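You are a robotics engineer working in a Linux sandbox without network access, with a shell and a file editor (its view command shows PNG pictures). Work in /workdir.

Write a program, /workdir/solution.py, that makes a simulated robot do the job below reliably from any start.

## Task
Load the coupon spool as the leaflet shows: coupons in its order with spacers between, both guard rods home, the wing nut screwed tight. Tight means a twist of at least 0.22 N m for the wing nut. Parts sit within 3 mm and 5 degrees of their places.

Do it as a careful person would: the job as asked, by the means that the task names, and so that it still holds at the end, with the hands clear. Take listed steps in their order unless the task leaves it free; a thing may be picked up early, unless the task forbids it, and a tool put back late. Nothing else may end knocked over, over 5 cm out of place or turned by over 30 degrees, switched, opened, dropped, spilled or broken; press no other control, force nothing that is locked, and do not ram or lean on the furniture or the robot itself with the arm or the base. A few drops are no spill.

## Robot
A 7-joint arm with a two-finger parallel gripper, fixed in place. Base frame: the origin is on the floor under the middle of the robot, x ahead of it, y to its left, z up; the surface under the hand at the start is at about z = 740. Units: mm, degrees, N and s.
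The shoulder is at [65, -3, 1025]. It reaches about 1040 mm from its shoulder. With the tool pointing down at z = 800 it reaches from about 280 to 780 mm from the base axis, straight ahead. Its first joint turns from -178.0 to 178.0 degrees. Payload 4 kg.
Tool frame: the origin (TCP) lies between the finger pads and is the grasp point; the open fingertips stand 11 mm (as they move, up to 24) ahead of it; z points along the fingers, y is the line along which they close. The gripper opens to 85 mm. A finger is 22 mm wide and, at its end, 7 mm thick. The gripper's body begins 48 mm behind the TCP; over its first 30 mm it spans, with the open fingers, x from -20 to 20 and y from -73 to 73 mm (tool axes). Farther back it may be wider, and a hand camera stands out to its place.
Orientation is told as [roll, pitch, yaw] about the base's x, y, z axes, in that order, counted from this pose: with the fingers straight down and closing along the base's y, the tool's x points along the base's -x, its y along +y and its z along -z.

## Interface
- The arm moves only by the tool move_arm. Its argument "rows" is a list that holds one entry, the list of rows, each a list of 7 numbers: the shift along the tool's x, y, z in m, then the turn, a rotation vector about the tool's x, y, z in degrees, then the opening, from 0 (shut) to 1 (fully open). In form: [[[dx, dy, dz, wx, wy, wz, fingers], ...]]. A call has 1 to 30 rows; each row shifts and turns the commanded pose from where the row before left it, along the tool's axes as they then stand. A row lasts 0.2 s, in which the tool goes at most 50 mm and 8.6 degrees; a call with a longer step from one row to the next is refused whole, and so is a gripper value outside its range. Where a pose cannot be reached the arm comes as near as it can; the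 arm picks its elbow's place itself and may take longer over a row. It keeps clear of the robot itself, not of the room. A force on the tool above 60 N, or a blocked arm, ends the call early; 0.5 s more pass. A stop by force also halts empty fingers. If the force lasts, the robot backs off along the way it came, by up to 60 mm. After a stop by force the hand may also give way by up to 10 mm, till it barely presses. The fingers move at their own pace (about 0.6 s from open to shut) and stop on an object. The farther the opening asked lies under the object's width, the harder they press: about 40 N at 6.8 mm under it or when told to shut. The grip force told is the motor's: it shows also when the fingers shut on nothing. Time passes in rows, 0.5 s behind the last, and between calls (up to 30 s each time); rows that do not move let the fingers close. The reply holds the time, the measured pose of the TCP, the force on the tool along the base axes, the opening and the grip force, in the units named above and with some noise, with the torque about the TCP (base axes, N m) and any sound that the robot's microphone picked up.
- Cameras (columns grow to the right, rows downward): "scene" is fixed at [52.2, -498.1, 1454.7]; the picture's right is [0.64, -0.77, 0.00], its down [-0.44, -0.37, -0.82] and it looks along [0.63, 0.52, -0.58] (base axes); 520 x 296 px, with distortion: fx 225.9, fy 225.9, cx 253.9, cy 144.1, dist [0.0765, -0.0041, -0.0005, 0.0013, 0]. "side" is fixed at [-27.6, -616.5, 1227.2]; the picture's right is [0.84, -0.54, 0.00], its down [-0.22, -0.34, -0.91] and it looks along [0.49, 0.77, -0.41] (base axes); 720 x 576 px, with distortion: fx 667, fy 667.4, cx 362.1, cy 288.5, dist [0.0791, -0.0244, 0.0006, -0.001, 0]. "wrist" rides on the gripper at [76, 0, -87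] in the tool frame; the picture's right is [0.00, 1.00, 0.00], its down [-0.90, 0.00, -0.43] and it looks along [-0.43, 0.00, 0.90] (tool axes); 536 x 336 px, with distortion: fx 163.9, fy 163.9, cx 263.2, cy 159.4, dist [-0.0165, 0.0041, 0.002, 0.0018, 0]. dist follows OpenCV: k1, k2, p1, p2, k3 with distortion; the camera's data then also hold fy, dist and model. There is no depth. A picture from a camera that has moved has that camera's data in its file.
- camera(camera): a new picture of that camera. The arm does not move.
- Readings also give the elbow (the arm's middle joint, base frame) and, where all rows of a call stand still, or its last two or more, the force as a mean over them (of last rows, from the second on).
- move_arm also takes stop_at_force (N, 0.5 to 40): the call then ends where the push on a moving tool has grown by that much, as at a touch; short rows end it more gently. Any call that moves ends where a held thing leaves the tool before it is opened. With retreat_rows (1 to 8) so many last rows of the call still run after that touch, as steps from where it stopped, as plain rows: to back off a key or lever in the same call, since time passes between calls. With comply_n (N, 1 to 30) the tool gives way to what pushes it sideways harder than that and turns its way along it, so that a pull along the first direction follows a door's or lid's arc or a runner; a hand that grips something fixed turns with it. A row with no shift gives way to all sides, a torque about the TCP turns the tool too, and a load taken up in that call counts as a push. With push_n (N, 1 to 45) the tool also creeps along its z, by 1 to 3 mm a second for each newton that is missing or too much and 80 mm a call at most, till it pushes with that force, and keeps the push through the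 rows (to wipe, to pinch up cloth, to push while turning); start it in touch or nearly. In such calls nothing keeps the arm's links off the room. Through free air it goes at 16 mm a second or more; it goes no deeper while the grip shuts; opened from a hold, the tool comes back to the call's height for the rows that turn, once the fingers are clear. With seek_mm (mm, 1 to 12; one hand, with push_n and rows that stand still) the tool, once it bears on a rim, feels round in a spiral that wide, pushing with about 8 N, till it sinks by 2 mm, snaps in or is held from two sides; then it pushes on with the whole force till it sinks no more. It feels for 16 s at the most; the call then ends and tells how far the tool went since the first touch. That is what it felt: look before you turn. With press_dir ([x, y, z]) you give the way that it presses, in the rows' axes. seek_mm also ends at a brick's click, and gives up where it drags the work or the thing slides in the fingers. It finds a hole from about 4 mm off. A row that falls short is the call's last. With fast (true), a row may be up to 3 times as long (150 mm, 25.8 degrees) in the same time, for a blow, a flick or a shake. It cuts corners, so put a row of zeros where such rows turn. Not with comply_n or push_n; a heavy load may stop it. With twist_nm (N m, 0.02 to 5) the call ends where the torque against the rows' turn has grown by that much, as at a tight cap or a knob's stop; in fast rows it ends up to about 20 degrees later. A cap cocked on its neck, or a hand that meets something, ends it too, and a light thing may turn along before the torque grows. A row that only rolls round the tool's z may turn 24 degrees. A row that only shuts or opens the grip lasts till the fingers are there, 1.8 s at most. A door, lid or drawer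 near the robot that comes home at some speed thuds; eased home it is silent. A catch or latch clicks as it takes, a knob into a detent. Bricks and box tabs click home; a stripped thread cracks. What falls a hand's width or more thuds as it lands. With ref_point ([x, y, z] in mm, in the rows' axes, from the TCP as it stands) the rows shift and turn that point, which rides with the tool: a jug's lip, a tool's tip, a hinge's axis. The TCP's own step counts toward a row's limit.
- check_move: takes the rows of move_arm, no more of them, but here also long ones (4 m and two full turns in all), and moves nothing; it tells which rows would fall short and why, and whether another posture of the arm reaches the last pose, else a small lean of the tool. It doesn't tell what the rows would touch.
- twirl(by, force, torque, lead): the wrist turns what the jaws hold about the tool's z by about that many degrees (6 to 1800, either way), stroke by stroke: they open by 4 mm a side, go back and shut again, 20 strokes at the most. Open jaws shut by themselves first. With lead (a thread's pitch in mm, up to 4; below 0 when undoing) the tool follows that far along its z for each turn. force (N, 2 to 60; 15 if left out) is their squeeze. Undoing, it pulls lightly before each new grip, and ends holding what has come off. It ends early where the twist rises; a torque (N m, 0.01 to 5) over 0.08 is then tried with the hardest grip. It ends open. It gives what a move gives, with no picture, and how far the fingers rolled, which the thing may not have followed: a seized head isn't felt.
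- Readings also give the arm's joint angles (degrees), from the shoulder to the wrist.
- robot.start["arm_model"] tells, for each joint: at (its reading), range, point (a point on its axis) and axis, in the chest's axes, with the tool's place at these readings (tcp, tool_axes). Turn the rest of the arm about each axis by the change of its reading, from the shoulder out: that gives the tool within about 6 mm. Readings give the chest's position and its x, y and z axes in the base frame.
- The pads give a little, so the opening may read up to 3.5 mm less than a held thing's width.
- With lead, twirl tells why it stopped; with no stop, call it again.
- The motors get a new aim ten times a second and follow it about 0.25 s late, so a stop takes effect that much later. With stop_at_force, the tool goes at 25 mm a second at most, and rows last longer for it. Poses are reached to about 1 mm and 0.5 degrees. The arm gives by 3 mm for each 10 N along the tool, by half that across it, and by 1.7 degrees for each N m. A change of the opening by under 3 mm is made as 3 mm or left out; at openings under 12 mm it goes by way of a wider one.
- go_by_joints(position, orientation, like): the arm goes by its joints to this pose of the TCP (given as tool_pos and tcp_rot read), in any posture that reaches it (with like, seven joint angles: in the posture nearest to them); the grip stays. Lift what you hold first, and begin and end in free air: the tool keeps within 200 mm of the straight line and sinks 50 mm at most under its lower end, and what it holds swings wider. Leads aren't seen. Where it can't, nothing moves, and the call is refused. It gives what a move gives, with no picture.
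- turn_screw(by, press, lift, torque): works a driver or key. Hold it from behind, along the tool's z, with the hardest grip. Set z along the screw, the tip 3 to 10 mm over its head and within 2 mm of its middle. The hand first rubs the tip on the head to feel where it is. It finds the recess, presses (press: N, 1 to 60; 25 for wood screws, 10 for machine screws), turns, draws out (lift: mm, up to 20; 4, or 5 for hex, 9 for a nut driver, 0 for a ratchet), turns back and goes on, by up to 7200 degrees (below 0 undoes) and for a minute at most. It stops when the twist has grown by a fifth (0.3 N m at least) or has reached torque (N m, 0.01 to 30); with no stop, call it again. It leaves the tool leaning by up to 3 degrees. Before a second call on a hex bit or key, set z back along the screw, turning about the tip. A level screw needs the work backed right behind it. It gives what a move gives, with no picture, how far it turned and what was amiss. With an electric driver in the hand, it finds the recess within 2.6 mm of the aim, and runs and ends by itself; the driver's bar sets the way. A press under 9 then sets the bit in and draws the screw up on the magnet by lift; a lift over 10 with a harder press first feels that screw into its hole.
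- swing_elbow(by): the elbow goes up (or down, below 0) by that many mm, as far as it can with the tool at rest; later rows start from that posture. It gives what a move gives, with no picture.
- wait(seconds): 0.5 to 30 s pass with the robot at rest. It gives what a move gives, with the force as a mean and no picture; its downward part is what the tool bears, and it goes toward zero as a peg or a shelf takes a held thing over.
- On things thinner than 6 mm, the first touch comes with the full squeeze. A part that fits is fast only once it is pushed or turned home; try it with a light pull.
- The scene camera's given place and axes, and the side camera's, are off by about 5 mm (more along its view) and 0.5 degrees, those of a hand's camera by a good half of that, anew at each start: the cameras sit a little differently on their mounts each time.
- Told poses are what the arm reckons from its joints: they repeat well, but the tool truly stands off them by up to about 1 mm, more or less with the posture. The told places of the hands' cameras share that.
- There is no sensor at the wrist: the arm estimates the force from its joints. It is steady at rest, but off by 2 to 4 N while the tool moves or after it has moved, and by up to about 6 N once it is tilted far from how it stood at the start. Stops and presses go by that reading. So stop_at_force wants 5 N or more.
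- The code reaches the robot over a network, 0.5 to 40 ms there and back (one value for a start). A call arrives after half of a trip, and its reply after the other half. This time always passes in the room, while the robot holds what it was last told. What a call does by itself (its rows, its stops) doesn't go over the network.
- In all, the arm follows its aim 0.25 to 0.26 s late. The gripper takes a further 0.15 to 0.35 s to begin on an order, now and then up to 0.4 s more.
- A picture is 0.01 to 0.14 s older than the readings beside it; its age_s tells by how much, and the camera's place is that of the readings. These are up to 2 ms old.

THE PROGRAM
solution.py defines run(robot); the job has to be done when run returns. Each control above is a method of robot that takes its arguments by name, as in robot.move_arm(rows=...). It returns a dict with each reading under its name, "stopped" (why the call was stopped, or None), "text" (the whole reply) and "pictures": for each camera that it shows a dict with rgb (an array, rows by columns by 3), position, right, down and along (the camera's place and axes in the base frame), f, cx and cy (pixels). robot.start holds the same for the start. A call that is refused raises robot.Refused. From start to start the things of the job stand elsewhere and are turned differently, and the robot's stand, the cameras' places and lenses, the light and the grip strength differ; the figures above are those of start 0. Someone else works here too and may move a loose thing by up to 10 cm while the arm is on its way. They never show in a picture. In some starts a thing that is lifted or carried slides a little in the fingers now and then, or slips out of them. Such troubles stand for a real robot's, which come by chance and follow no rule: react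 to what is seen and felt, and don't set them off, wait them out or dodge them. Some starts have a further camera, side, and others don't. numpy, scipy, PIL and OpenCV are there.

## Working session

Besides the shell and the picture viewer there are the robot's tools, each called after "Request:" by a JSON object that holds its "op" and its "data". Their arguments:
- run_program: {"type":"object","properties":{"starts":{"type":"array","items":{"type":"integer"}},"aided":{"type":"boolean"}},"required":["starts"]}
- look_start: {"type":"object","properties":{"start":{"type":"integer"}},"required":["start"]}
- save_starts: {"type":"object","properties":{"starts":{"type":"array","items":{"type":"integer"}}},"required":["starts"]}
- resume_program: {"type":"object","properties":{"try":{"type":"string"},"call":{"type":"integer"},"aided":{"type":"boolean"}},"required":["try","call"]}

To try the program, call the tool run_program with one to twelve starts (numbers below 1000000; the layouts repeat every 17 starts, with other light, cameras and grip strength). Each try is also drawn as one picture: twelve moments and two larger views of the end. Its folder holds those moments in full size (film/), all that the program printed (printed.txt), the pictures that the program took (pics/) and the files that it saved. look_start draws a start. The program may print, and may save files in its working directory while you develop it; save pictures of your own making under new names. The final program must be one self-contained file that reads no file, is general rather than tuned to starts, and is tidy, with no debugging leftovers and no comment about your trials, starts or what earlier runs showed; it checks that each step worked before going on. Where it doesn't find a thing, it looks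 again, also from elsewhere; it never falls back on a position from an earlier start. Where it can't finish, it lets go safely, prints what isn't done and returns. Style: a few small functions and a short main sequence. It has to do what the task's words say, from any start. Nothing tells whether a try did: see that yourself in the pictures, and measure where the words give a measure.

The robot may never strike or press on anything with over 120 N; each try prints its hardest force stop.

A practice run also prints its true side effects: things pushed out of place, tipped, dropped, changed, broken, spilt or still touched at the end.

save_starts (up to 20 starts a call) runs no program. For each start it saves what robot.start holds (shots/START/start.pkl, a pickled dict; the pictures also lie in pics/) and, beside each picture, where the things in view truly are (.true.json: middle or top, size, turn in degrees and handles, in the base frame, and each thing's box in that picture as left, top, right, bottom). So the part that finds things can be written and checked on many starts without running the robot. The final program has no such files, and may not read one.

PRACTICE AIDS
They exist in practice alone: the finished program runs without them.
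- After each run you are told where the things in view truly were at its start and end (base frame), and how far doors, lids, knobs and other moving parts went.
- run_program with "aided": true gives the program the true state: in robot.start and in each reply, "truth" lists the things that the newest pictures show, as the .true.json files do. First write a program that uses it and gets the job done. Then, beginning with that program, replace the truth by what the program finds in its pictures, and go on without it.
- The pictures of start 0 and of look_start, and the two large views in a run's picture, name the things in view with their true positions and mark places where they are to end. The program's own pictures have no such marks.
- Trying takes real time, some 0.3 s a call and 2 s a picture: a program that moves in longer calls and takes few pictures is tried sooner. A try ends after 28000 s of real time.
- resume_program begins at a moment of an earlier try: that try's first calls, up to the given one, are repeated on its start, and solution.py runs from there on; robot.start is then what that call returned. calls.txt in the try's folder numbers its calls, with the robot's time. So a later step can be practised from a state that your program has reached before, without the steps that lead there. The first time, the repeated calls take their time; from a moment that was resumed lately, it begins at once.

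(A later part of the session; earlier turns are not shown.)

```bash
cd /workdir && cat src/f_steps.py
```

```text
# ---------------------------------------------------------------- looking round

def view_from(cell, tool):
    travel(cell, in_reach(tool))
    cell.arm.unwind()
    return cell.look()


def above(point, height, spin=0):
    return hand_pose((point[0], point[1], BENCH + height), bearing(point - SHOULDER) + spin)


def scan_bench(cell, shift):
    """Pictures along two arcs over the bench, but for those from which the robot's stand keeps the arm."""
    side, views = -1 if cell.loose and bearing(cell.base.at - SHOULDER) < -15 else 1, []
    cell.arm.opening = cell.arm.opening if cell.held else 85
    for out, azimuths in ((200, (95, 55, 15, -25)), (440, (-20, 5, 30, 55, 80))):
        for azimuth in azimuths:
            with suppress(Blocked):
                views.append(view_from(cell, from_polar(out, side * (azimuth + shift), BENCH + 320, 0, 0, 20, 0)))
    if len(views) < 6:
        raise Trouble("the arm cannot get over the bench")
    return views


def find_fixtures(cell, views, masks):
    """Finds base, board, holder and leaflet. The base's ends are alike, so it keeps the way it faced."""
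    found = find_things(views, masks, FIXTURES)
    if not found or found[0].name != "base":
        raise Trouble("the spool base was not found")
    if cell.loose and found[0].pose[:3, 0] @ cell.base.pose[:3, 0] < 0:
        found[0].pose = found[0].pose @ pose(turn=180 * UP)
    cell.loose = found
    follow_base(cell)


def calibrate(cell, views, close):
    """Finds how the wrist camera really sits, from the survey and close views of the base."""
    marks = cell.named("base", "board") + find_things(views, colour_map(views, None), ["bar"], cell.things)
    others = marks + cell.named("leaflet")
    fit(marks, views + close, others, spans=np.geomspace(14, 1.5, 20), calibrate=True)
    if min(quality(cell.base, [view], others) for view in close) < 0.42:
        raise Trouble("the pictures of the base do not agree")
    find_fixtures(cell, views, colour_map(views, None))


def survey(cell, attempt):
    """Looks over the whole bench, each time from somewhat elsewhere, and finds what is still loose."""
    shift, first = -(7 * attempt % 16), cell.clutter is None
    views = scan_bench(cell, shift)
    find_fixtures(cell, views, colour_map(views, cell.clutter))
    close = [view_from(cell, overhead(cell, above(cell.base.at, CLEAR + 15, spin + shift))) for spin in (110, 0, -110)]
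    if first:
        calibrate(cell, views, close)
    masks = colour_map(views, cell.clutter)
    cell.loose += find_things(views + close, masks, STEPS[len(cell.fitted) + bool(cell.held):], cell.things)
    cell.free = MAP_CELLS[::24, ::24][~grown(~(masks["bench"] | masks["any"]), 70)[::24, ::24]]
    if first:
        complete = len(cell.loose) == len(FIXTURES + STEPS)
        cell.clutter = grown(masks["any"] & ~footprints(cell.loose, 30), 8) & complete


def follow_base(cell):
    for thing, place in cell.fitted.items():
        thing.pose = cell.base.pose @ place


def shows(cell, thing, view):
    return view.outline(thing, cell.things)[2].sum() > 80


def remeasure(cell, thing, views, reach, guesses, swing=None):
    """Measures a thing near its pose, and from the guesses if that fits poorly. Returns the quality."""
    others, trial = [t for t in cell.things if t is not thing], Thing(thing.name, thing.pose)
    support = locate(thing, views, others, reach, swing=swing)
    better = support < 0.7 and guesses and locate(trial, views, others, reach + 2, guesses)
    if better and better > support + 0.08:
        thing.pose, support = trial.pose, better
    return support


def measure_part(cell, part, views, reach):
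    """Measures a loose part in the last view. One that fell may rest otherwise than it seemed, or aslant."""
    others = [t for t in cell.things if t is not part]
    if remeasure(cell, part, views[-1:], reach, resting_poses(part, others)) < enough(part.name):
        fit([part], views, others, np.array([8, 8, 8, 15, 15, 8]), (8, 6, 4, 3, 2, 1.5, 1.5))
        if quality(part, views[-1:], others) < 0.7:
            raise Trouble(f"the {part.name} is not where it was")


def check_surroundings(cell, view):
    """Makes sure that the tall things near the hand still stand where they stood."""
    for tall in cell.named("base", "holder"):
        if norm((tall.at - view.tool[:3, 3])[:2]) < 280 and shows(cell, tall, view):
            others = [t for t in cell.things if t is not tall]
            if locate(Thing(tall.name, tall.pose), [view], others, 5) < enough(tall.name):
                raise Trouble(f"the {tall.name} is not where it was")


def bar_lead(cell):
    return bearing(cell.fitted[cell.named("bar")[0]][:3, 0])


def bar_poses(cell):
    """How the top bar may rest on the stack: a knock can turn it round the post, and a rod can drag it aslant."""
    level = raised(cell.base.pose, COLLAR + sum(t.kind.thick for t in cell.fitted if t.name != "bar"))
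    slopes = (-JAMMED, JAMMED) if len(cell.fitted) < len(STEPS) else ()
    return every_turn(level, 3) + [level @ pose(2 * UP, (bar_lead(cell) + turn) * UP) @ pose(turn=(0, slope, 0))
                                   for turn in around(6, 2) for slope in slopes]


def measure_spool(cell, views, reach, swing=None):
    """Measures the base, and first the top bar once it is on: that shows best where the post is."""
    base, bars = cell.base, [t for t in cell.fitted if t.name == "bar"]
    for bar in bars:
        if remeasure(cell, bar, views, reach, bar_poses(cell), swing) < 0.42:
            raise Trouble("the top bar is not where it was")
        base.pose[:2, 3] = bar.at[:2]
    if not bars or any(shows(cell, base, view) for view in views):
        if remeasure(cell, base, views, 1 if bars else reach, [], swing or reach) < 0.42:
            raise Trouble("the base is not where it was")
    cell.fitted.update({bar: inv(base.pose) @ bar.pose for bar in bars})
    follow_base(cell)


def measure_load(cell, view):
    """Measures where the held part is in the hand; it may have slid down or swung. False if it is not made out."""
    load, heading, best = view.load[0], heading_of(view.tool), 0
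    search(load, [view], [], heading, y=around(1, 0.5), rx=around(4, 0.25) if load.name == "rod" else [0])
    start = load.pose
    for ranges in ({"x": around(1, 0.5), "ry": around(2, 0.5)}, {"z": around(8, 0.5) - 4, "ry": around(20, 0.5)}):
        load.pose = start
        search(load, [view], [], heading, y=around(0.5, 0.5), **ranges)
        fit([load], [view], [], np.array([0.8, 0.8, 1.5, 2, 2, 2]), (2, 1.5, 1.5, 1.5))
        support = quality(load, [view], [])
        if best < 0.7 and support > max(best + 0.08, 0.45):
            cell.held.pose, best = inv(view.tool) @ load.pose, support
    return best > 0


# ---------------------------------------------------------------- handling parts

def approach(cell, thing):
    """Brings the open hand to just over the thing, measuring it on the way down. Returns the grip."""
    def as_planned():
        return norm(numbers(inv(planned) @ thing.pose)[3:]) < 12

    for _ in range(3):
        grip, planned = plan_grip(cell, thing), thing.pose
        cell.arm.opening = min(85, grip.hold.width + 40)
        views = [view_from(cell, overhead(cell, grip_pose(cell, thing, grip)))]
        measure_part(cell, thing, views, 7)
        check_surroundings(cell, views[0])
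        if as_planned():
            cell.arm.opening = grip.hold.width + grip.spare
            cell.arm.slide(raised(grip_pose(cell, thing, grip), 32))
            measure_part(cell, thing, views + [cell.look()], 3)
        if as_planned():
            return grip
    raise Trouble(f"it is unclear how the {thing.name} lies")


def pick(cell, thing):
    arm, grip = cell.arm, approach(cell, thing)
    tool, width, shift = grip_pose(cell, thing, grip), grip.hold.width, sidestep(cell, thing)
    arm.slide(raised(tool, 28))
    if arm.feel(tool) > 2.5:
        raise Trouble(f"the fingers met something beside the {thing.name}")
    arm.set_opening(width - 8)
    if abs(arm.width - width) > 3.6:
        arm.set_opening(width + grip.spare)
        raise Trouble(f"the {thing.name} was not gripped squarely")
    cell.loose.remove(thing)
    cell.held, cell.grip, cell.origin = held_as(thing, arm.tool), grip, shift @ thing.pose
    arm.move(line(arm.aim, shift @ arm.aim, 8) + line(shift @ arm.aim, raised(shift @ arm.aim, LIFT), 12))


def let_go(cell):
    cell.arm.set_opening(cell.grip.hold.width + 12)
    cell.held = None
    cell.arm.slide(raised(cell.arm.aim, 30), 15)


def set_down(cell, tool):
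    """Lowers the held part to this pose of the tool, or till it touches, and lets go."""
    travel(cell, raised(tool, LIFT))
    cell.arm.feel(tool)
    let_go(cell)


def put_back(cell):
    set_down(cell, cell.origin @ inv(cell.held.pose))


def rearrange(cell):
    """Stands the held part up, or lays it so that it is easier to take. Returns it as it then rests."""
    tool, part = plan_set_down(cell), cell.held
    set_down(cell, tool)
    part.pose = tool @ part.pose
    if abs(part.pose[2, 2]) > 0.7:
        part.pose = pose((*part.middle[:2], BENCH), bearing(part.pose[:3, 0]) * UP)
    cell.loose.append(part)
    return part


def fetch(cell, name):
    """Picks up the part of this name that is nearest to the spool, so that it can go on."""
    parts = [t for t in cell.loose if t.name == name]
    if not parts:
        raise Trouble(f"the {name} was not found")
    part = min(parts, key=lambda t: norm(t.at - cell.base.at))
    for _ in range(4):
        pick(cell, part)
        if goes_on(part, cell.held, cell.grip) and plan_place(cell, cell.held, cell.grip)[0] < np.inf:
            return
        part = rearrange(cell)
    raise Trouble(f"the {name} cannot be brought upright")


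def beside(cell, tool):
    """A pose near this one at which the camera sees the held part against the bare bench."""
    tip = cell.held.pose @ pose(-SHAFT * UP * (cell.held.name == "rod"))

    def backdrop(pose_):
        eye, point = (pose_ @ CAMERA_ON_TOOL)[:3, 3], (pose_ @ tip)[:3, 3]
        spot = point + (point - eye) * (point[2] - BENCH) / max(eye[2] - point[2], 20)
        sight = np.linspace(point, spot, 8)[3:]
        return min(s.gap(placed(inv(t.pose), sight)) for t in cell.things for s in t.kind.solids)

    shifts = [pose(turn=way * UP)[:3, 0] * far for far in (50, 75) for way in ANY_WAY[::2]]
    return max((in_reach(pose(shift) @ tool) for shift in shifts), key=lambda p: min(backdrop(p), 25))


def line_up(cell, offset):
    """Brings the held part to just above its post or hole, measuring both. Returns its turn, or None."""
    arm, (_, turn) = cell.arm, plan_place(cell, cell.held, cell.grip)
    if turn is None:
        return None
    first = view_from(cell, beside(cell, overhead(cell, place_pose(cell, cell.held, turn, -22))))
    measure_spool(cell, [first], 8)
    if not measure_load(cell, first):
        return None
    cell.held.pose = pose((*offset, 0)) @ cell.held.pose
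    arm.move(line(arm.aim, place_pose(cell, cell.held, turn, -22)))
    arm.slide(place_pose(cell, cell.held, turn, -8), 10)
    measure_spool(cell, [first, cell.look()], 2)
    arm.slide(place_pose(cell, cell.held, turn, -5))
    return turn


def lower(cell, turn):
    """Lowers the held part as far as the hand can follow it. Backs out if it sticks."""
    arm, start, depth = cell.arm, cell.arm.aim, 10
    near, entry = [cell.base] + list(cell.fitted)[-3:], seat(cell, cell.held.name)[1]
    while depth + 2 <= entry and min(clearance(place_pose(cell, cell.held, turn, depth + 1), opening, near)
                                     for opening in (cell.grip.hold.width, cell.grip.hold.width + 12)) > 2:
        depth += 1
    if arm.feel(place_pose(cell, cell.held, turn, depth), 8) < 4:
        return True
    arm.slide(start, 12)
    return False


def is_there(cell, part, view, reach, least):
    """Measures a part on the spool. True if its own edges show, and not those that it would hide."""
    guesses = every_turn(part.pose, 3) if part.name in ("bar", "nut") else []
    support = locate(part, [view], cell.things, reach, guesses)
    under = [t for t in (cell.base, *cell.fitted) if t.name != "rod"][-1]
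    found, total = evidence(under, [view], cell.things) - evidence(under, [view], cell.things + [part])
    return support > max(least, 0.27 + 0.5 * found / max(total, 1))


def level_bar(cell, bar):
    """Presses the raised end of the top bar down with shut fingers."""
    end = bar.pose @ pose((ROD_HOLE * np.sign(bar.pose[2, 0]), 0, 0))
    tool = above(end[:3, 3], COLLAR + sum(t.kind.thick for t in cell.fitted) + fingertips(0) + 0.5)
    cell.arm.opening = 0
    travel(cell, raised(tool, LIFT))
    cell.arm.feel(tool, 15)
    cell.arm.slide(raised(tool, LIFT))


def view_of_seat(cell, name, spin):
    """A picture of the place of the next part, with the spool measured and its top bar level."""
    for _ in range(3):
        cell.arm.opening = 85
        view = view_from(cell, above((cell.base.pose @ seat(cell, name)[0])[:3, 3], CLEAR + 15, spin))
        measure_spool(cell, [view], 5)
        slanting = [t for t in cell.fitted if t.name == "bar" and abs(t.pose[2, 0]) > 0.1]
        if not slanting:
            return view
        level_bar(cell, *slanting)
    raise Trouble("the top bar stays jammed")


def confirm(cell, name, least=0.42):
    """Looks whether the part sits in its place, and if so counts it as fitted."""
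    for spin in (0, 90):
        view = view_of_seat(cell, name, spin)
        place = cell.base.pose @ seat(cell, name)[0]
        part = Thing(name, place)
        if is_there(cell, part, view, 1.5, least) and norm(part.at - place[:3, 3]) < 3.2:
            cell.fitted[part] = inv(cell.base.pose) @ part.pose
            return True
    return False


def straighten_rod(cell):
    """A rod that fell into the top bar may stand beside its hole in the base; two pinches set it upright."""
    proud = cell.base.pose @ seat(cell, "rod")[0] @ pose(12 * UP)
    if not is_there(cell, Thing("rod", proud), cell.look(), 6, 0.5):
        return False
    for ways in (ALONG, ACROSS):
        straddle(cell, Thing("rod", proud), ways)
        cell.arm.set_opening(13)
        cell.arm.set_opening(30)
    if not confirm(cell, "rod"):
        raise Trouble("the rod does not drop into the base")
    return True


def fell_into_place(cell, name):
    """Whether a part that was lost sight of is on the spool. The bare post looks much like a spacer's hole."""
    return confirm(cell, name, 0.62 if name == "spacer" else 0.42) or name == "rod" and straighten_rod(cell)


def fit_part(cell, name, again):
    """One step of the leaflet: fetches the part and puts it on, feeling round a little if it sticks."""
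    if not cell.held:
        if again and fell_into_place(cell, name):
            return
        if name in ("rod", "nut") and abs(bar_lead(cell)) > 4:
            turn_bar(cell, 0)
        fetch(cell, name)
    for offset in ((0, 0), (1.3, 0), (-1.3, 0), (0, 1.3), (0, -1.3)):
        turn = line_up(cell, offset)
        if turn is None:
            break
        if lower(cell, turn):
            let_go(cell)
            if not confirm(cell, name):
                raise Trouble(f"the {name} is not seen in its place")
            return
    put_back(cell)
    raise Trouble(f"the {name} would not go on")


# ---------------------------------------------------------------- the wing nut

def measure_nut(cell, nut):
    """Measures spool and nut. Returns the pose for gripping its hub, wound up for a stroke and leant into reach."""
    view = cell.look()
    measure_spool(cell, [view], 4, 20)
    if locate(nut, [view], cell.things, 1, every_turn(nut.pose, 6)) < 0.4:
        raise Trouble("the nut is not seen on the post")
    nut.pose[:2, 3] = cell.base.at[:2]
    cell.fitted[nut] = inv(cell.base.pose) @ nut.pose
    tool = min((grip_pose(cell, nut, Grip(nut.kind.holds[0], way)) for way in ACROSS),
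               key=lambda tool: abs(to_polar(tool)[3] - 50))
    lean = np.degrees(np.cross(UP, (in_reach(tool) - tool)[:3, 3]) / WRIST)
    return pose(nut.middle, lean) @ pose(-nut.middle) @ tool


def straddle(cell, thing, ways):
    """Lowers the open fingers round a part on the spool, closing in the easiest of these ways."""
    tools = [grip_pose(cell, thing, Grip(thing.kind.holds[0], way, lean)) for way in ways for lean in around(24, 8)]
    descend(cell, min(tools, key=lambda tool: strain(cell, tool, LIFT)))


def descend(cell, tool):
    cell.arm.opening = 54
    travel(cell, raised(tool, 30))
    if cell.arm.feel(tool) > 2.5:
        raise Trouble("the fingers met something on the spool")


def turn_bar(cell, lead):
    """Pushes one end of the top bar round the post with one finger, till it stands at this angle to the base."""
    arm, bar, turn = cell.arm, cell.named("bar")[0], lead - bar_lead(cell)
    end = min((bar.pose @ pose(turn=way * UP) @ pose((ROD_HOLE, 0, 0)) for way in ALONG),
              key=lambda frame: abs(norm((frame[:3, 3] - SHOULDER)[:2]) - 480))
    straddle(cell, Thing("bar", end), ACROSS)
    start, play = arm.aim, pose(end[:3, 1] * np.sign(turn) * (arm.width - bar.kind.size[1]) / 2)

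    def swung(share):
        return bar.pose @ pose(turn=share * turn * UP) @ inv(bar.pose)

    arm.move(line(start, play @ start, 2) + sampled(lambda share: swung(share) @ play @ start, 2))
    arm.slide(swung(1) @ start, 5)
    cell.fitted[bar] = cell.fitted[bar] @ pose(turn=turn * UP)
    follow_base(cell)


def stroke(cell, nut, bar):
    """Turns the gripped nut as far as the wrist goes, or till the bar lags. True once it is tight.

    It is also tight when it takes the whole spool round with it, which needs more twist still.
    """
    arm, facing, lag = cell.arm, bearing(cell.base.pose[:3, 0]), min(bar_lead(cell) - 1, -1.3)
    for _ in range(int((to_polar(arm.aim)[3] + 110) / 15)):
        arm.follow(line(arm.aim, arm.aim @ pose(turn=15 * UP)))
        gap = (cell.fitted[nut] - cell.fitted[bar])[2, 3] - bar.kind.thick
        cell.fitted[nut] = cell.fitted[nut] @ pose(-min(gap, PITCH * 15 / 360) * UP, -15 * UP)
        if gap < 1.6 or arm.reading["wrist_torque"][2] > TIGHT / 2:
            twist = arm.twist()
            if twist > TIGHT:
                return True
            measure_spool(cell, [cell.look()], 4, 20)
            if wrap(facing - bearing(cell.base.pose[:3, 0])) > (3 if twist > TIGHT / 2 else 8):
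                return True
            if bar_lead(cell) < lag:
                break
    return False


def tighten(cell, name, again):
    """Screws the nut down by its hub, half a turn at a time, and with feeling once it nears the bar."""
    arm, nut, bar = cell.arm, cell.named(name)[0], cell.named("bar")[0]
    travel(cell, in_reach(above(cell.base.at, CLEAR + 15)))
    descend(cell, measure_nut(cell, nut))
    for _ in range(30):
        tool = measure_nut(cell, nut)
        if not -1 < bar_lead(cell) < BAR_LEAD + 2:
            turn_bar(cell, BAR_LEAD)
            descend(cell, tool)
            tool = measure_nut(cell, nut)
        halfway = arm.aim @ pose(turn=(to_polar(arm.aim)[3] - to_polar(tool)[3]) / 2 * UP)
        arm.move(line(arm.aim, halfway)[:-1] + line(halfway, tool))
        arm.set_opening(10)
        tight = arm.width < 24 and stroke(cell, nut, bar)
        arm.set_opening(54)
        if tight:
            return
    raise Trouble("the nut does not come tight")


# ---------------------------------------------------------------- the job

def take_stock(cell, what, trouble):
    """Notes a trouble, and whether the hand still holds its part."""
    print(f"Trouble with the {what}: {trouble}")
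    cell.failed.append(cell.arm.aim)
    if cell.held and cell.arm.width < cell.grip.hold.width - 4:
        cell.held = None
    if not cell.held and cell.arm.width < 30:
        cell.arm.set_opening(30)


def persist(cell, step, name):
    """Does a step; after any trouble it looks over the bench and tries again."""
    for attempt in range(10):
        try:
            if attempt or cell.clutter is None:
                survey(cell, attempt)
            return step(cell, name, attempt > 0)
        except (Trouble, cell.arm.robot.Refused) as trouble:
            take_stock(cell, name, trouble)
    raise Trouble(f"the {name} could not be done")


def withdraw(cell):
    """Puts back what the hand may still hold, and takes the hand clear."""
    for _ in range(3):
        try:
            if cell.held:
                put_back(cell)
            return cell.arm.slide(overhead(cell, cell.arm.aim, 60))
        except (Trouble, cell.arm.robot.Refused) as trouble:
            take_stock(cell, "way out", trouble)


def run(robot):
    cell = Cell(robot)
    try:
        for name in STEPS:
            persist(cell, fit_part, name)
        persist(cell, tighten, "nut")
        print("The spool is loaded and its nut is tight.")
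    except Trouble as trouble:
        print(f"Not done: {', '.join(STEPS[len(cell.fitted):] + ['tightening'])}; {trouble}.")
    withdraw(cell)
```

```bash
cd /workdir && ls dev runs | head -150 && cat dev/build.sh dev/sum.sh dev/sub.py dev/hook_log.py dev/st.py dev/hook_drop.py dev/main_resume.py dev/track.py
```

```text
dev:
base0.py
build.sh
conf.py
data.py
drops.py
fit_nut.py
hook_drop.py
hook_lean.py
hook_log.py
hook_truth.py
last.sh
lk.py
load.py
main1.py
main2.py
main3.py
main4.py
main5.py
main6.py
main_resume.py
mem.py
mk_layouts.py
mont.py
moved.py
pics.py
replay.py
show.py
show2.py
show3.py
show_confirm.py
st.py
stat.py
sub.py
sum.sh
t.py
t1.py
t10.py
t11.py
t12.py
t2.py
t3.py
t4.py
t5.py
t6.py
t7.py
t8.py
t9.py
test_base.py
test_cal.py
test_confirm.py
test_confirm2.py
test_find.py
test_fit.py
test_held.py
test_lying.py
test_nut.py
test_plan.py
test_plan2.py
test_plan3.py
test_rod.py
test_slant.py
test_spool.py
test_survey.py
test_tall.py
track.py
tw.py
util.py
v0.py
v1.py

runs:
002_start8
003_start0
004_start0
005_start0
006_start18
006_start19
006_start20
006_start21
006_start22
006_start23
007_start0
008_start0
009_start0
010_start0
011_start0
012_start0
013_start0
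014_start0
015_start0
016_start0
017_start0
018_start24
018_start25
018_start26
018_start27
018_start28
018_start29
018_start30
018_start31
018_start32
018_start33
018_start34
019_start0
020_start0
021_start0
021_start1
021_start2
022_start0
022_start1
022_start3
022_start4
023_start42
023_start43
023_start48
023_start49
024_start43
025_start43
026_start0
027_start0
028_start51
028_start52
028_start53
028_start54
028_start55
028_start56
028_start57
028_start58
029_start53
030_start61
030_start62
030_start63
030_start64
031_start65
031_start66
031_start67
031_start68
032_start67
033_start69
033_start70
033_start76
033_start77
033_start78
033_start79
033_start82
033_start83
034_start69
035_start70
036_start100
#!/bin/bash
# build.sh [dev files...]
cd /workdir; cat src/*.py > solution.py
for f in "$@"; do echo >> solution.py; cat dev/$f.py >> solution.py; done
python3 -m py_compile solution.py && wc -l solution.py
#!/bin/bash
for r in "$@"; do echo "== $r $(grep -c . $r/calls.txt) calls; lastT $(grep 'wait T' $r/log.txt | tail -1 | sed 's/.*T \[//; s/\].*//' | awk '{print $3}') adv $(grep -c '> turn_bar' $r/log.txt)"; grep -E 'PRINT|VERDICT|Traceback|Error|TEXT|MISSING' $r/log.txt | sed 's/found .* MISSING/MISSING/' | cut -c1-220; done
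def sub(f,a,b,n=1):
    f='/workdir/src/'+f+'.py' if '/' not in f else f
    s=open(f).read(); assert s.count(a)>=1,(f,a); open(f,'w').write(s.replace(a,b,n))
def fn(f,name,new,indent=''):
    """replace function name in file f by text new"""
    import re
    f='/workdir/src/'+f+'.py'; s=open(f).read()
    m=re.search(rf'^{indent}def {name}\(.*?(?=\n+(?:{indent}\S|\S|\Z)(?<!\n {{{len(indent)+1}}}))',s,re.S|re.M)
    lines=s[m.start():].split('\n'); k=1
    while k<len(lines) and (not lines[k].strip() or lines[k].startswith(indent+' ')): k+=1
    while not lines[k-1].strip(): k-=1
    open(f,'w').write(s[:m.start()]+new.strip('\n')+'\n'+'\n'.join(lines[k:]))
import pickle,time,os,traceback
exec(open('/workdir/dev/util.py').read())
_TILES=[];_N=[0];_CALLS=[0];_LOG=open('log.txt','w');_QUIET=[0];_PICS=[];_TRUTH=[None];_CELL=[None]
def log(*a): print(f'[{_CALLS[0]}]',*a,file=_LOG,flush=True)
_print=print
def print(*a,**k):
    if 'file' not in k: log('PRINT',*a)
    _print(*a,**k)
def _err(thing):
    if not _TRUTH[0]: return ''
    c=[t for t in _TRUTH[0] if (t['name'].split()[0] if t['name'].endswith('coupon') else t['name'].split()[-1])==thing.name]
    if not c: return 'no truth'
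    pts=np.vstack([s.points for s in thing.kind.solids]); mid=placed(thing.pose,(pts.min(0)+pts.max(0))/2)
    t=min(c,key=lambda t:norm(np.array(t['centre'])-mid))
    return f"err {mid-t['centre']} true tilt {t['tilt']} yaw {t['yaw']}"
_quality=quality
def quality(thing,views,others):
    q=_quality(thing,views,others)
    if not _QUIET[0]:
        im=overlay(views[-1],[thing],others,out=240); cv2.putText(im,f'{_CALLS[0]} {thing.name} {q:.2f}',(3,14),0,.45,(255,255,0),1); _TILES.append(im)
        log(f'  q {thing.name} {q:.2f} at',thing.at,'tilt %.1f yaw %.1f'%(np.degrees(np.arccos(thing.pose[2,2].clip(-1,1))),bearing(thing.pose[:3,0])),_err(thing),'HELD' if thing in views[-1].load else '')
    return q
_find_things=find_things
def find_things(views,masks,names,known=()):
    _QUIET[0]+=1
    try: F=_find_things(views,masks,names,known)
    finally: _QUIET[0]-=1
    log('found',' '.join(f'{t.name}{t.at.round().astype(int).tolist()}{"" if t.upright else "L"}' for t in F),'MISSING' if len(F)<len(names) else '')
    return F
def _traced(name):
    f=globals()[name]
    def g(cell,*a):
        _CELL[0]=cell
        if name in('fit_part','tighten'): save_state(cell,f'{_CALLS[0]}')
        log('>',name,*[getattr(x,'name',x) for x in a if not isinstance(x,(list,np.ndarray,View))])
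        r=f(cell,*a)
        if r is not None and not isinstance(r,np.ndarray): log('<',name,(r.hold.width,r.hold.frame[:3,3],*r[1:]) if isinstance(r,Grip) else r)
        return r
    globals()[name]=g
for _n in 'draw_near level_bar straighten_rod nudge survey pick rearrange turn_bar put_back line_up lower confirm fit_part tighten stroke plan_grip let_go'.split():
    if _n in globals(): _traced(_n)
class Counted:
    def __init__(s,r): s._r=r; s.start=r.start
    def __getattr__(s,k):
        f=getattr(s._r,k)
        if k=='Refused': return f
        def g(**a):
            r=f(**a); _CALLS[0]+=1
            if k=='camera':
                _TRUTH[0]=r.get('truth'); c=_CELL[0]
                p=r['pictures']['wrist']
                _PICS.append(dict(call=_CALLS[0],pic={**p,'rgb':cv2.imencode('.png',p['rgb'])[1]},width=c and c.arm.width,truth=_TRUTH[0],held=c and c.held and (c.held.name,c.held.pose.copy()),things=c and [(t.name,t.pose.copy()) for t in c.things],mount=c and c.mount.copy()))
            elif k=='wait': log('    wait T',r['wrist_torque'],'F',r['wrist_force'])
            elif k!='check_move':
                if k=='swing_elbow' and 0: return r
                log('    mv',len(a['rows'][0]) if 'rows' in a else k,{x:y for x,y in a.items() if x!='rows'} or '',r['tool_pos'],r['tcp_rot'],'F',r['wrist_force'],'T',r['wrist_torque'][2],'w',r['width'],r['grip_force'],'j',np.round(r['joint angles']).astype(int).tolist(),'t',r['time'],('STOP '+r['stopped']) if r['stopped'] else '')
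                if 'sound' in r['text'] or 'hear' in r['text']: log('  TEXT',[l for l in r['text'].split('\n') if 'sound' in l or 'hear' in l])
            return r
        return g
def save_state(cell,tag):
    a=cell.arm; T=lambda t:(t.name,t.pose)
    pickle.dump(dict(mount=cell.mount,aim=a.aim,opening=a.opening,calls=_CALLS[0],loose=[T(t) for t in cell.loose],fitted=[(t.name,p) for t,p in cell.fitted.items()],held=cell.held and T(cell.held),grip=cell.held and ([h is cell.grip.hold for h in cell.held.kind.holds].index(True),*cell.grip[1:]),origin=cell.origin,free=cell.free,clutter=None if cell.clutter is None else np.packbits(cell.clutter),reading={k:v for k,v in a.reading.items() if k not in('pictures','truth')}),open(f'state_{tag}.pkl','wb'))
def load_state(robot,f):
    d=pickle.load(open(f,'rb')); robot.start={**d['reading'],**robot.start}; cell=Cell(robot); a=cell.arm
    cell.mount[:]=d['mount'];a.aim=d['aim'];a.opening=d['opening'];_CALLS[0]=d['calls']
    cell.loose=[Thing(n,p) for n,p in d['loose']];cell.fitted={Thing(n,p):p for n,p in d['fitted']};follow_base(cell)
    cell.held=d['held'] and Thing(*d['held']); cell.grip=d['grip'] and Grip(cell.held.kind.holds[d['grip'][0]],*d['grip'][1:]); cell.origin=d['origin']; cell.free=d.get('free',[])
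    cell.clutter=None if d['clutter'] is None else np.unpackbits(d['clutter'])[:MAP_CELLS[...,0].size].reshape(MAP_CELLS.shape[:2])>0
    return cell
def verdict(robot):
    T=robot.camera(camera='wrist').get('truth')
    if not T: return
    B=[t for t in T if t['name']=='spool base']
    if not B: return log('VERDICT no base')
    b=B[0]; F=inv(pose((*b['centre'][:2],0),b['yaw']*UP)); on=[]
    for t in T:
        p=placed(F,t['centre'])
        if t is not b and norm(p[:2])<75 and p[2]>760: on.append((p[2],t['name'].split()[0][:3] if 'coupon' in t['name'] else t['name'].split()[-1][:3],p,t))
    out=[]
    for z,n,p,t in sorted(on,key=lambda o:(o[1]=='rod',o[0])):
        off=norm(p[:2]-(np.sign(p[0])*60*(n=='rod'),0))
        out.append(f'{n}{z:.0f}'+(f'/{off:.1f}' if off>1.7 or n=='rod' else '')+(f't{t["tilt"]}' if t['tilt']>1 else '')+(f'y{wrap(t["yaw"]-b["yaw"],180):.0f}' if n=='bar' else ''))
    log('VERDICT',' '.join(out),'base',b['centre'],b['yaw'])
_run=run
def run(robot):
    try: robot=Counted(robot); _run(robot); verdict(robot)
    except Exception: log(traceback.format_exc()); raise
    finally:
        for i in range(0,len(_TILES),40): cv2.imwrite(f'tiles{i//40}.jpg',np.clip(grid(_TILES[i:i+40],8),0,255).astype(np.uint8)[...,::-1])
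        pickle.dump(_PICS,open('pics.pkl','wb'))
STATE='/workdir/runs/040_start126/state_*.pkl'; AGAIN=0; TIGHTEN=1; SPAN=(15,300); SEED=1
# stages a drop near the spool in some carries (test of recovery only)
import random
DROP={'dist':0,'rng':None}
HAZARD=globals().get('HAZARD',{})
_fp=fit_part
def fit_part(cell,name,again):
    if DROP['rng'] is None: DROP['rng']=random.Random(str(cell.arm.robot.start['tool_pos'])+str(cell.mount)+str(globals().get('SEED',0)))
    if not again:
        R=DROP['rng']; DROP['dist']=R.uniform(*globals().get('SPAN',(15,140))) if R.random()<HAZARD.get(name,1 if name in('bar','rod','nut') else .3) else 0
    r=_fp(cell,name,again)
    log('DONE',name,'again' if again else ''); return r
_follow=Arm.follow
def follow(self,path,**o):
    cell=_CELL[0]
    if cell and cell.held and DROP['dist'] and len(path)>1 and self.opening<cell.grip.hold.width:
        near=[k for k,p in enumerate(path) if norm(((p@cell.held.pose)[:3,3]-cell.base.at)[:2])<DROP['dist'] and p[2,3]>BENCH+140]
        if near:
            k=near[0]; DROP['dist']=0; w=cell.grip.hold.width+8
            if k>28: _follow(self,path[:k-5],**o); path=path[k-5:]; k=5
            rows,passed=self.rows(path[:k+1])
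            for r in rows[0][max(0,k-1):]: r[6]=w/85
            self.reading,self.aim=self.robot.move_arm(rows=rows,**o),passed[-1]
            self.opening=w; self.reading=self.robot.wait(seconds=1)
            log('PRINT DROP',cell.held.name,'at',self.tool[:3,3].round(),'from base',(self.tool[:2,3]-cell.base.at[:2]).round()); cell.held=None
            raise Trouble('staged')
    return _follow(self,path,**o)
Arm.follow=follow
def run(robot):
    robot=Counted(robot)
    try:
        import glob
        def same(f):
            r=pickle.load(open(f,'rb'))['reading']; return norm(np.subtract(r['tool_pos'],robot.start.get('tool_pos',r['tool_pos'])))+abs(r['time']-robot.start['time'])/100
        f=min(glob.glob(STATE),key=same); log('STATE',f,same(f))
        cell=load_state(robot,f)
        once=[globals().get('AGAIN',0)]
        def step(c,n,again):
            if once[0]: once[0]=0; raise Trouble('resumed')
            return fit_part(c,n,again)
        try:
            for name in STEPS[len(cell.fitted):]: persist(cell,step,name)
            if globals().get('TIGHTEN',1): persist(cell,tighten,'nut')
        except Trouble as t: print('Not done',t)
        withdraw(cell); verdict(robot)
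    except Exception: log(traceback.format_exc()); raise
    finally:
        for i in range(0,len(_TILES),40): cv2.imwrite(f'tiles{i//40}.jpg',np.clip(grid(_TILES[i:i+40],8),0,255).astype(np.uint8)[...,::-1])
        pickle.dump(_PICS,open('pics.pkl','wb'))
import os
exec(open('dev/pics.py').read())
run=sys.argv[1]; last=None
for p in pics(run):
    T=p['truth'] or []
    row=[(nm(t),[round(x) for x in t['centre']],round(t['tilt']),round(t['yaw'])) for t in T if nm(t) in sys.argv[2:]]
    key=[(r[0],np.array(r[1])//2,r[2]//2) for r in row]
    if str(key)!=last and p['call']>=int(os.environ.get('FROM',0)): print(p['call'],*[f'{r[0]}{r[1]}t{r[2]}y{r[3]}' for r in row])
    last=str(key)
```

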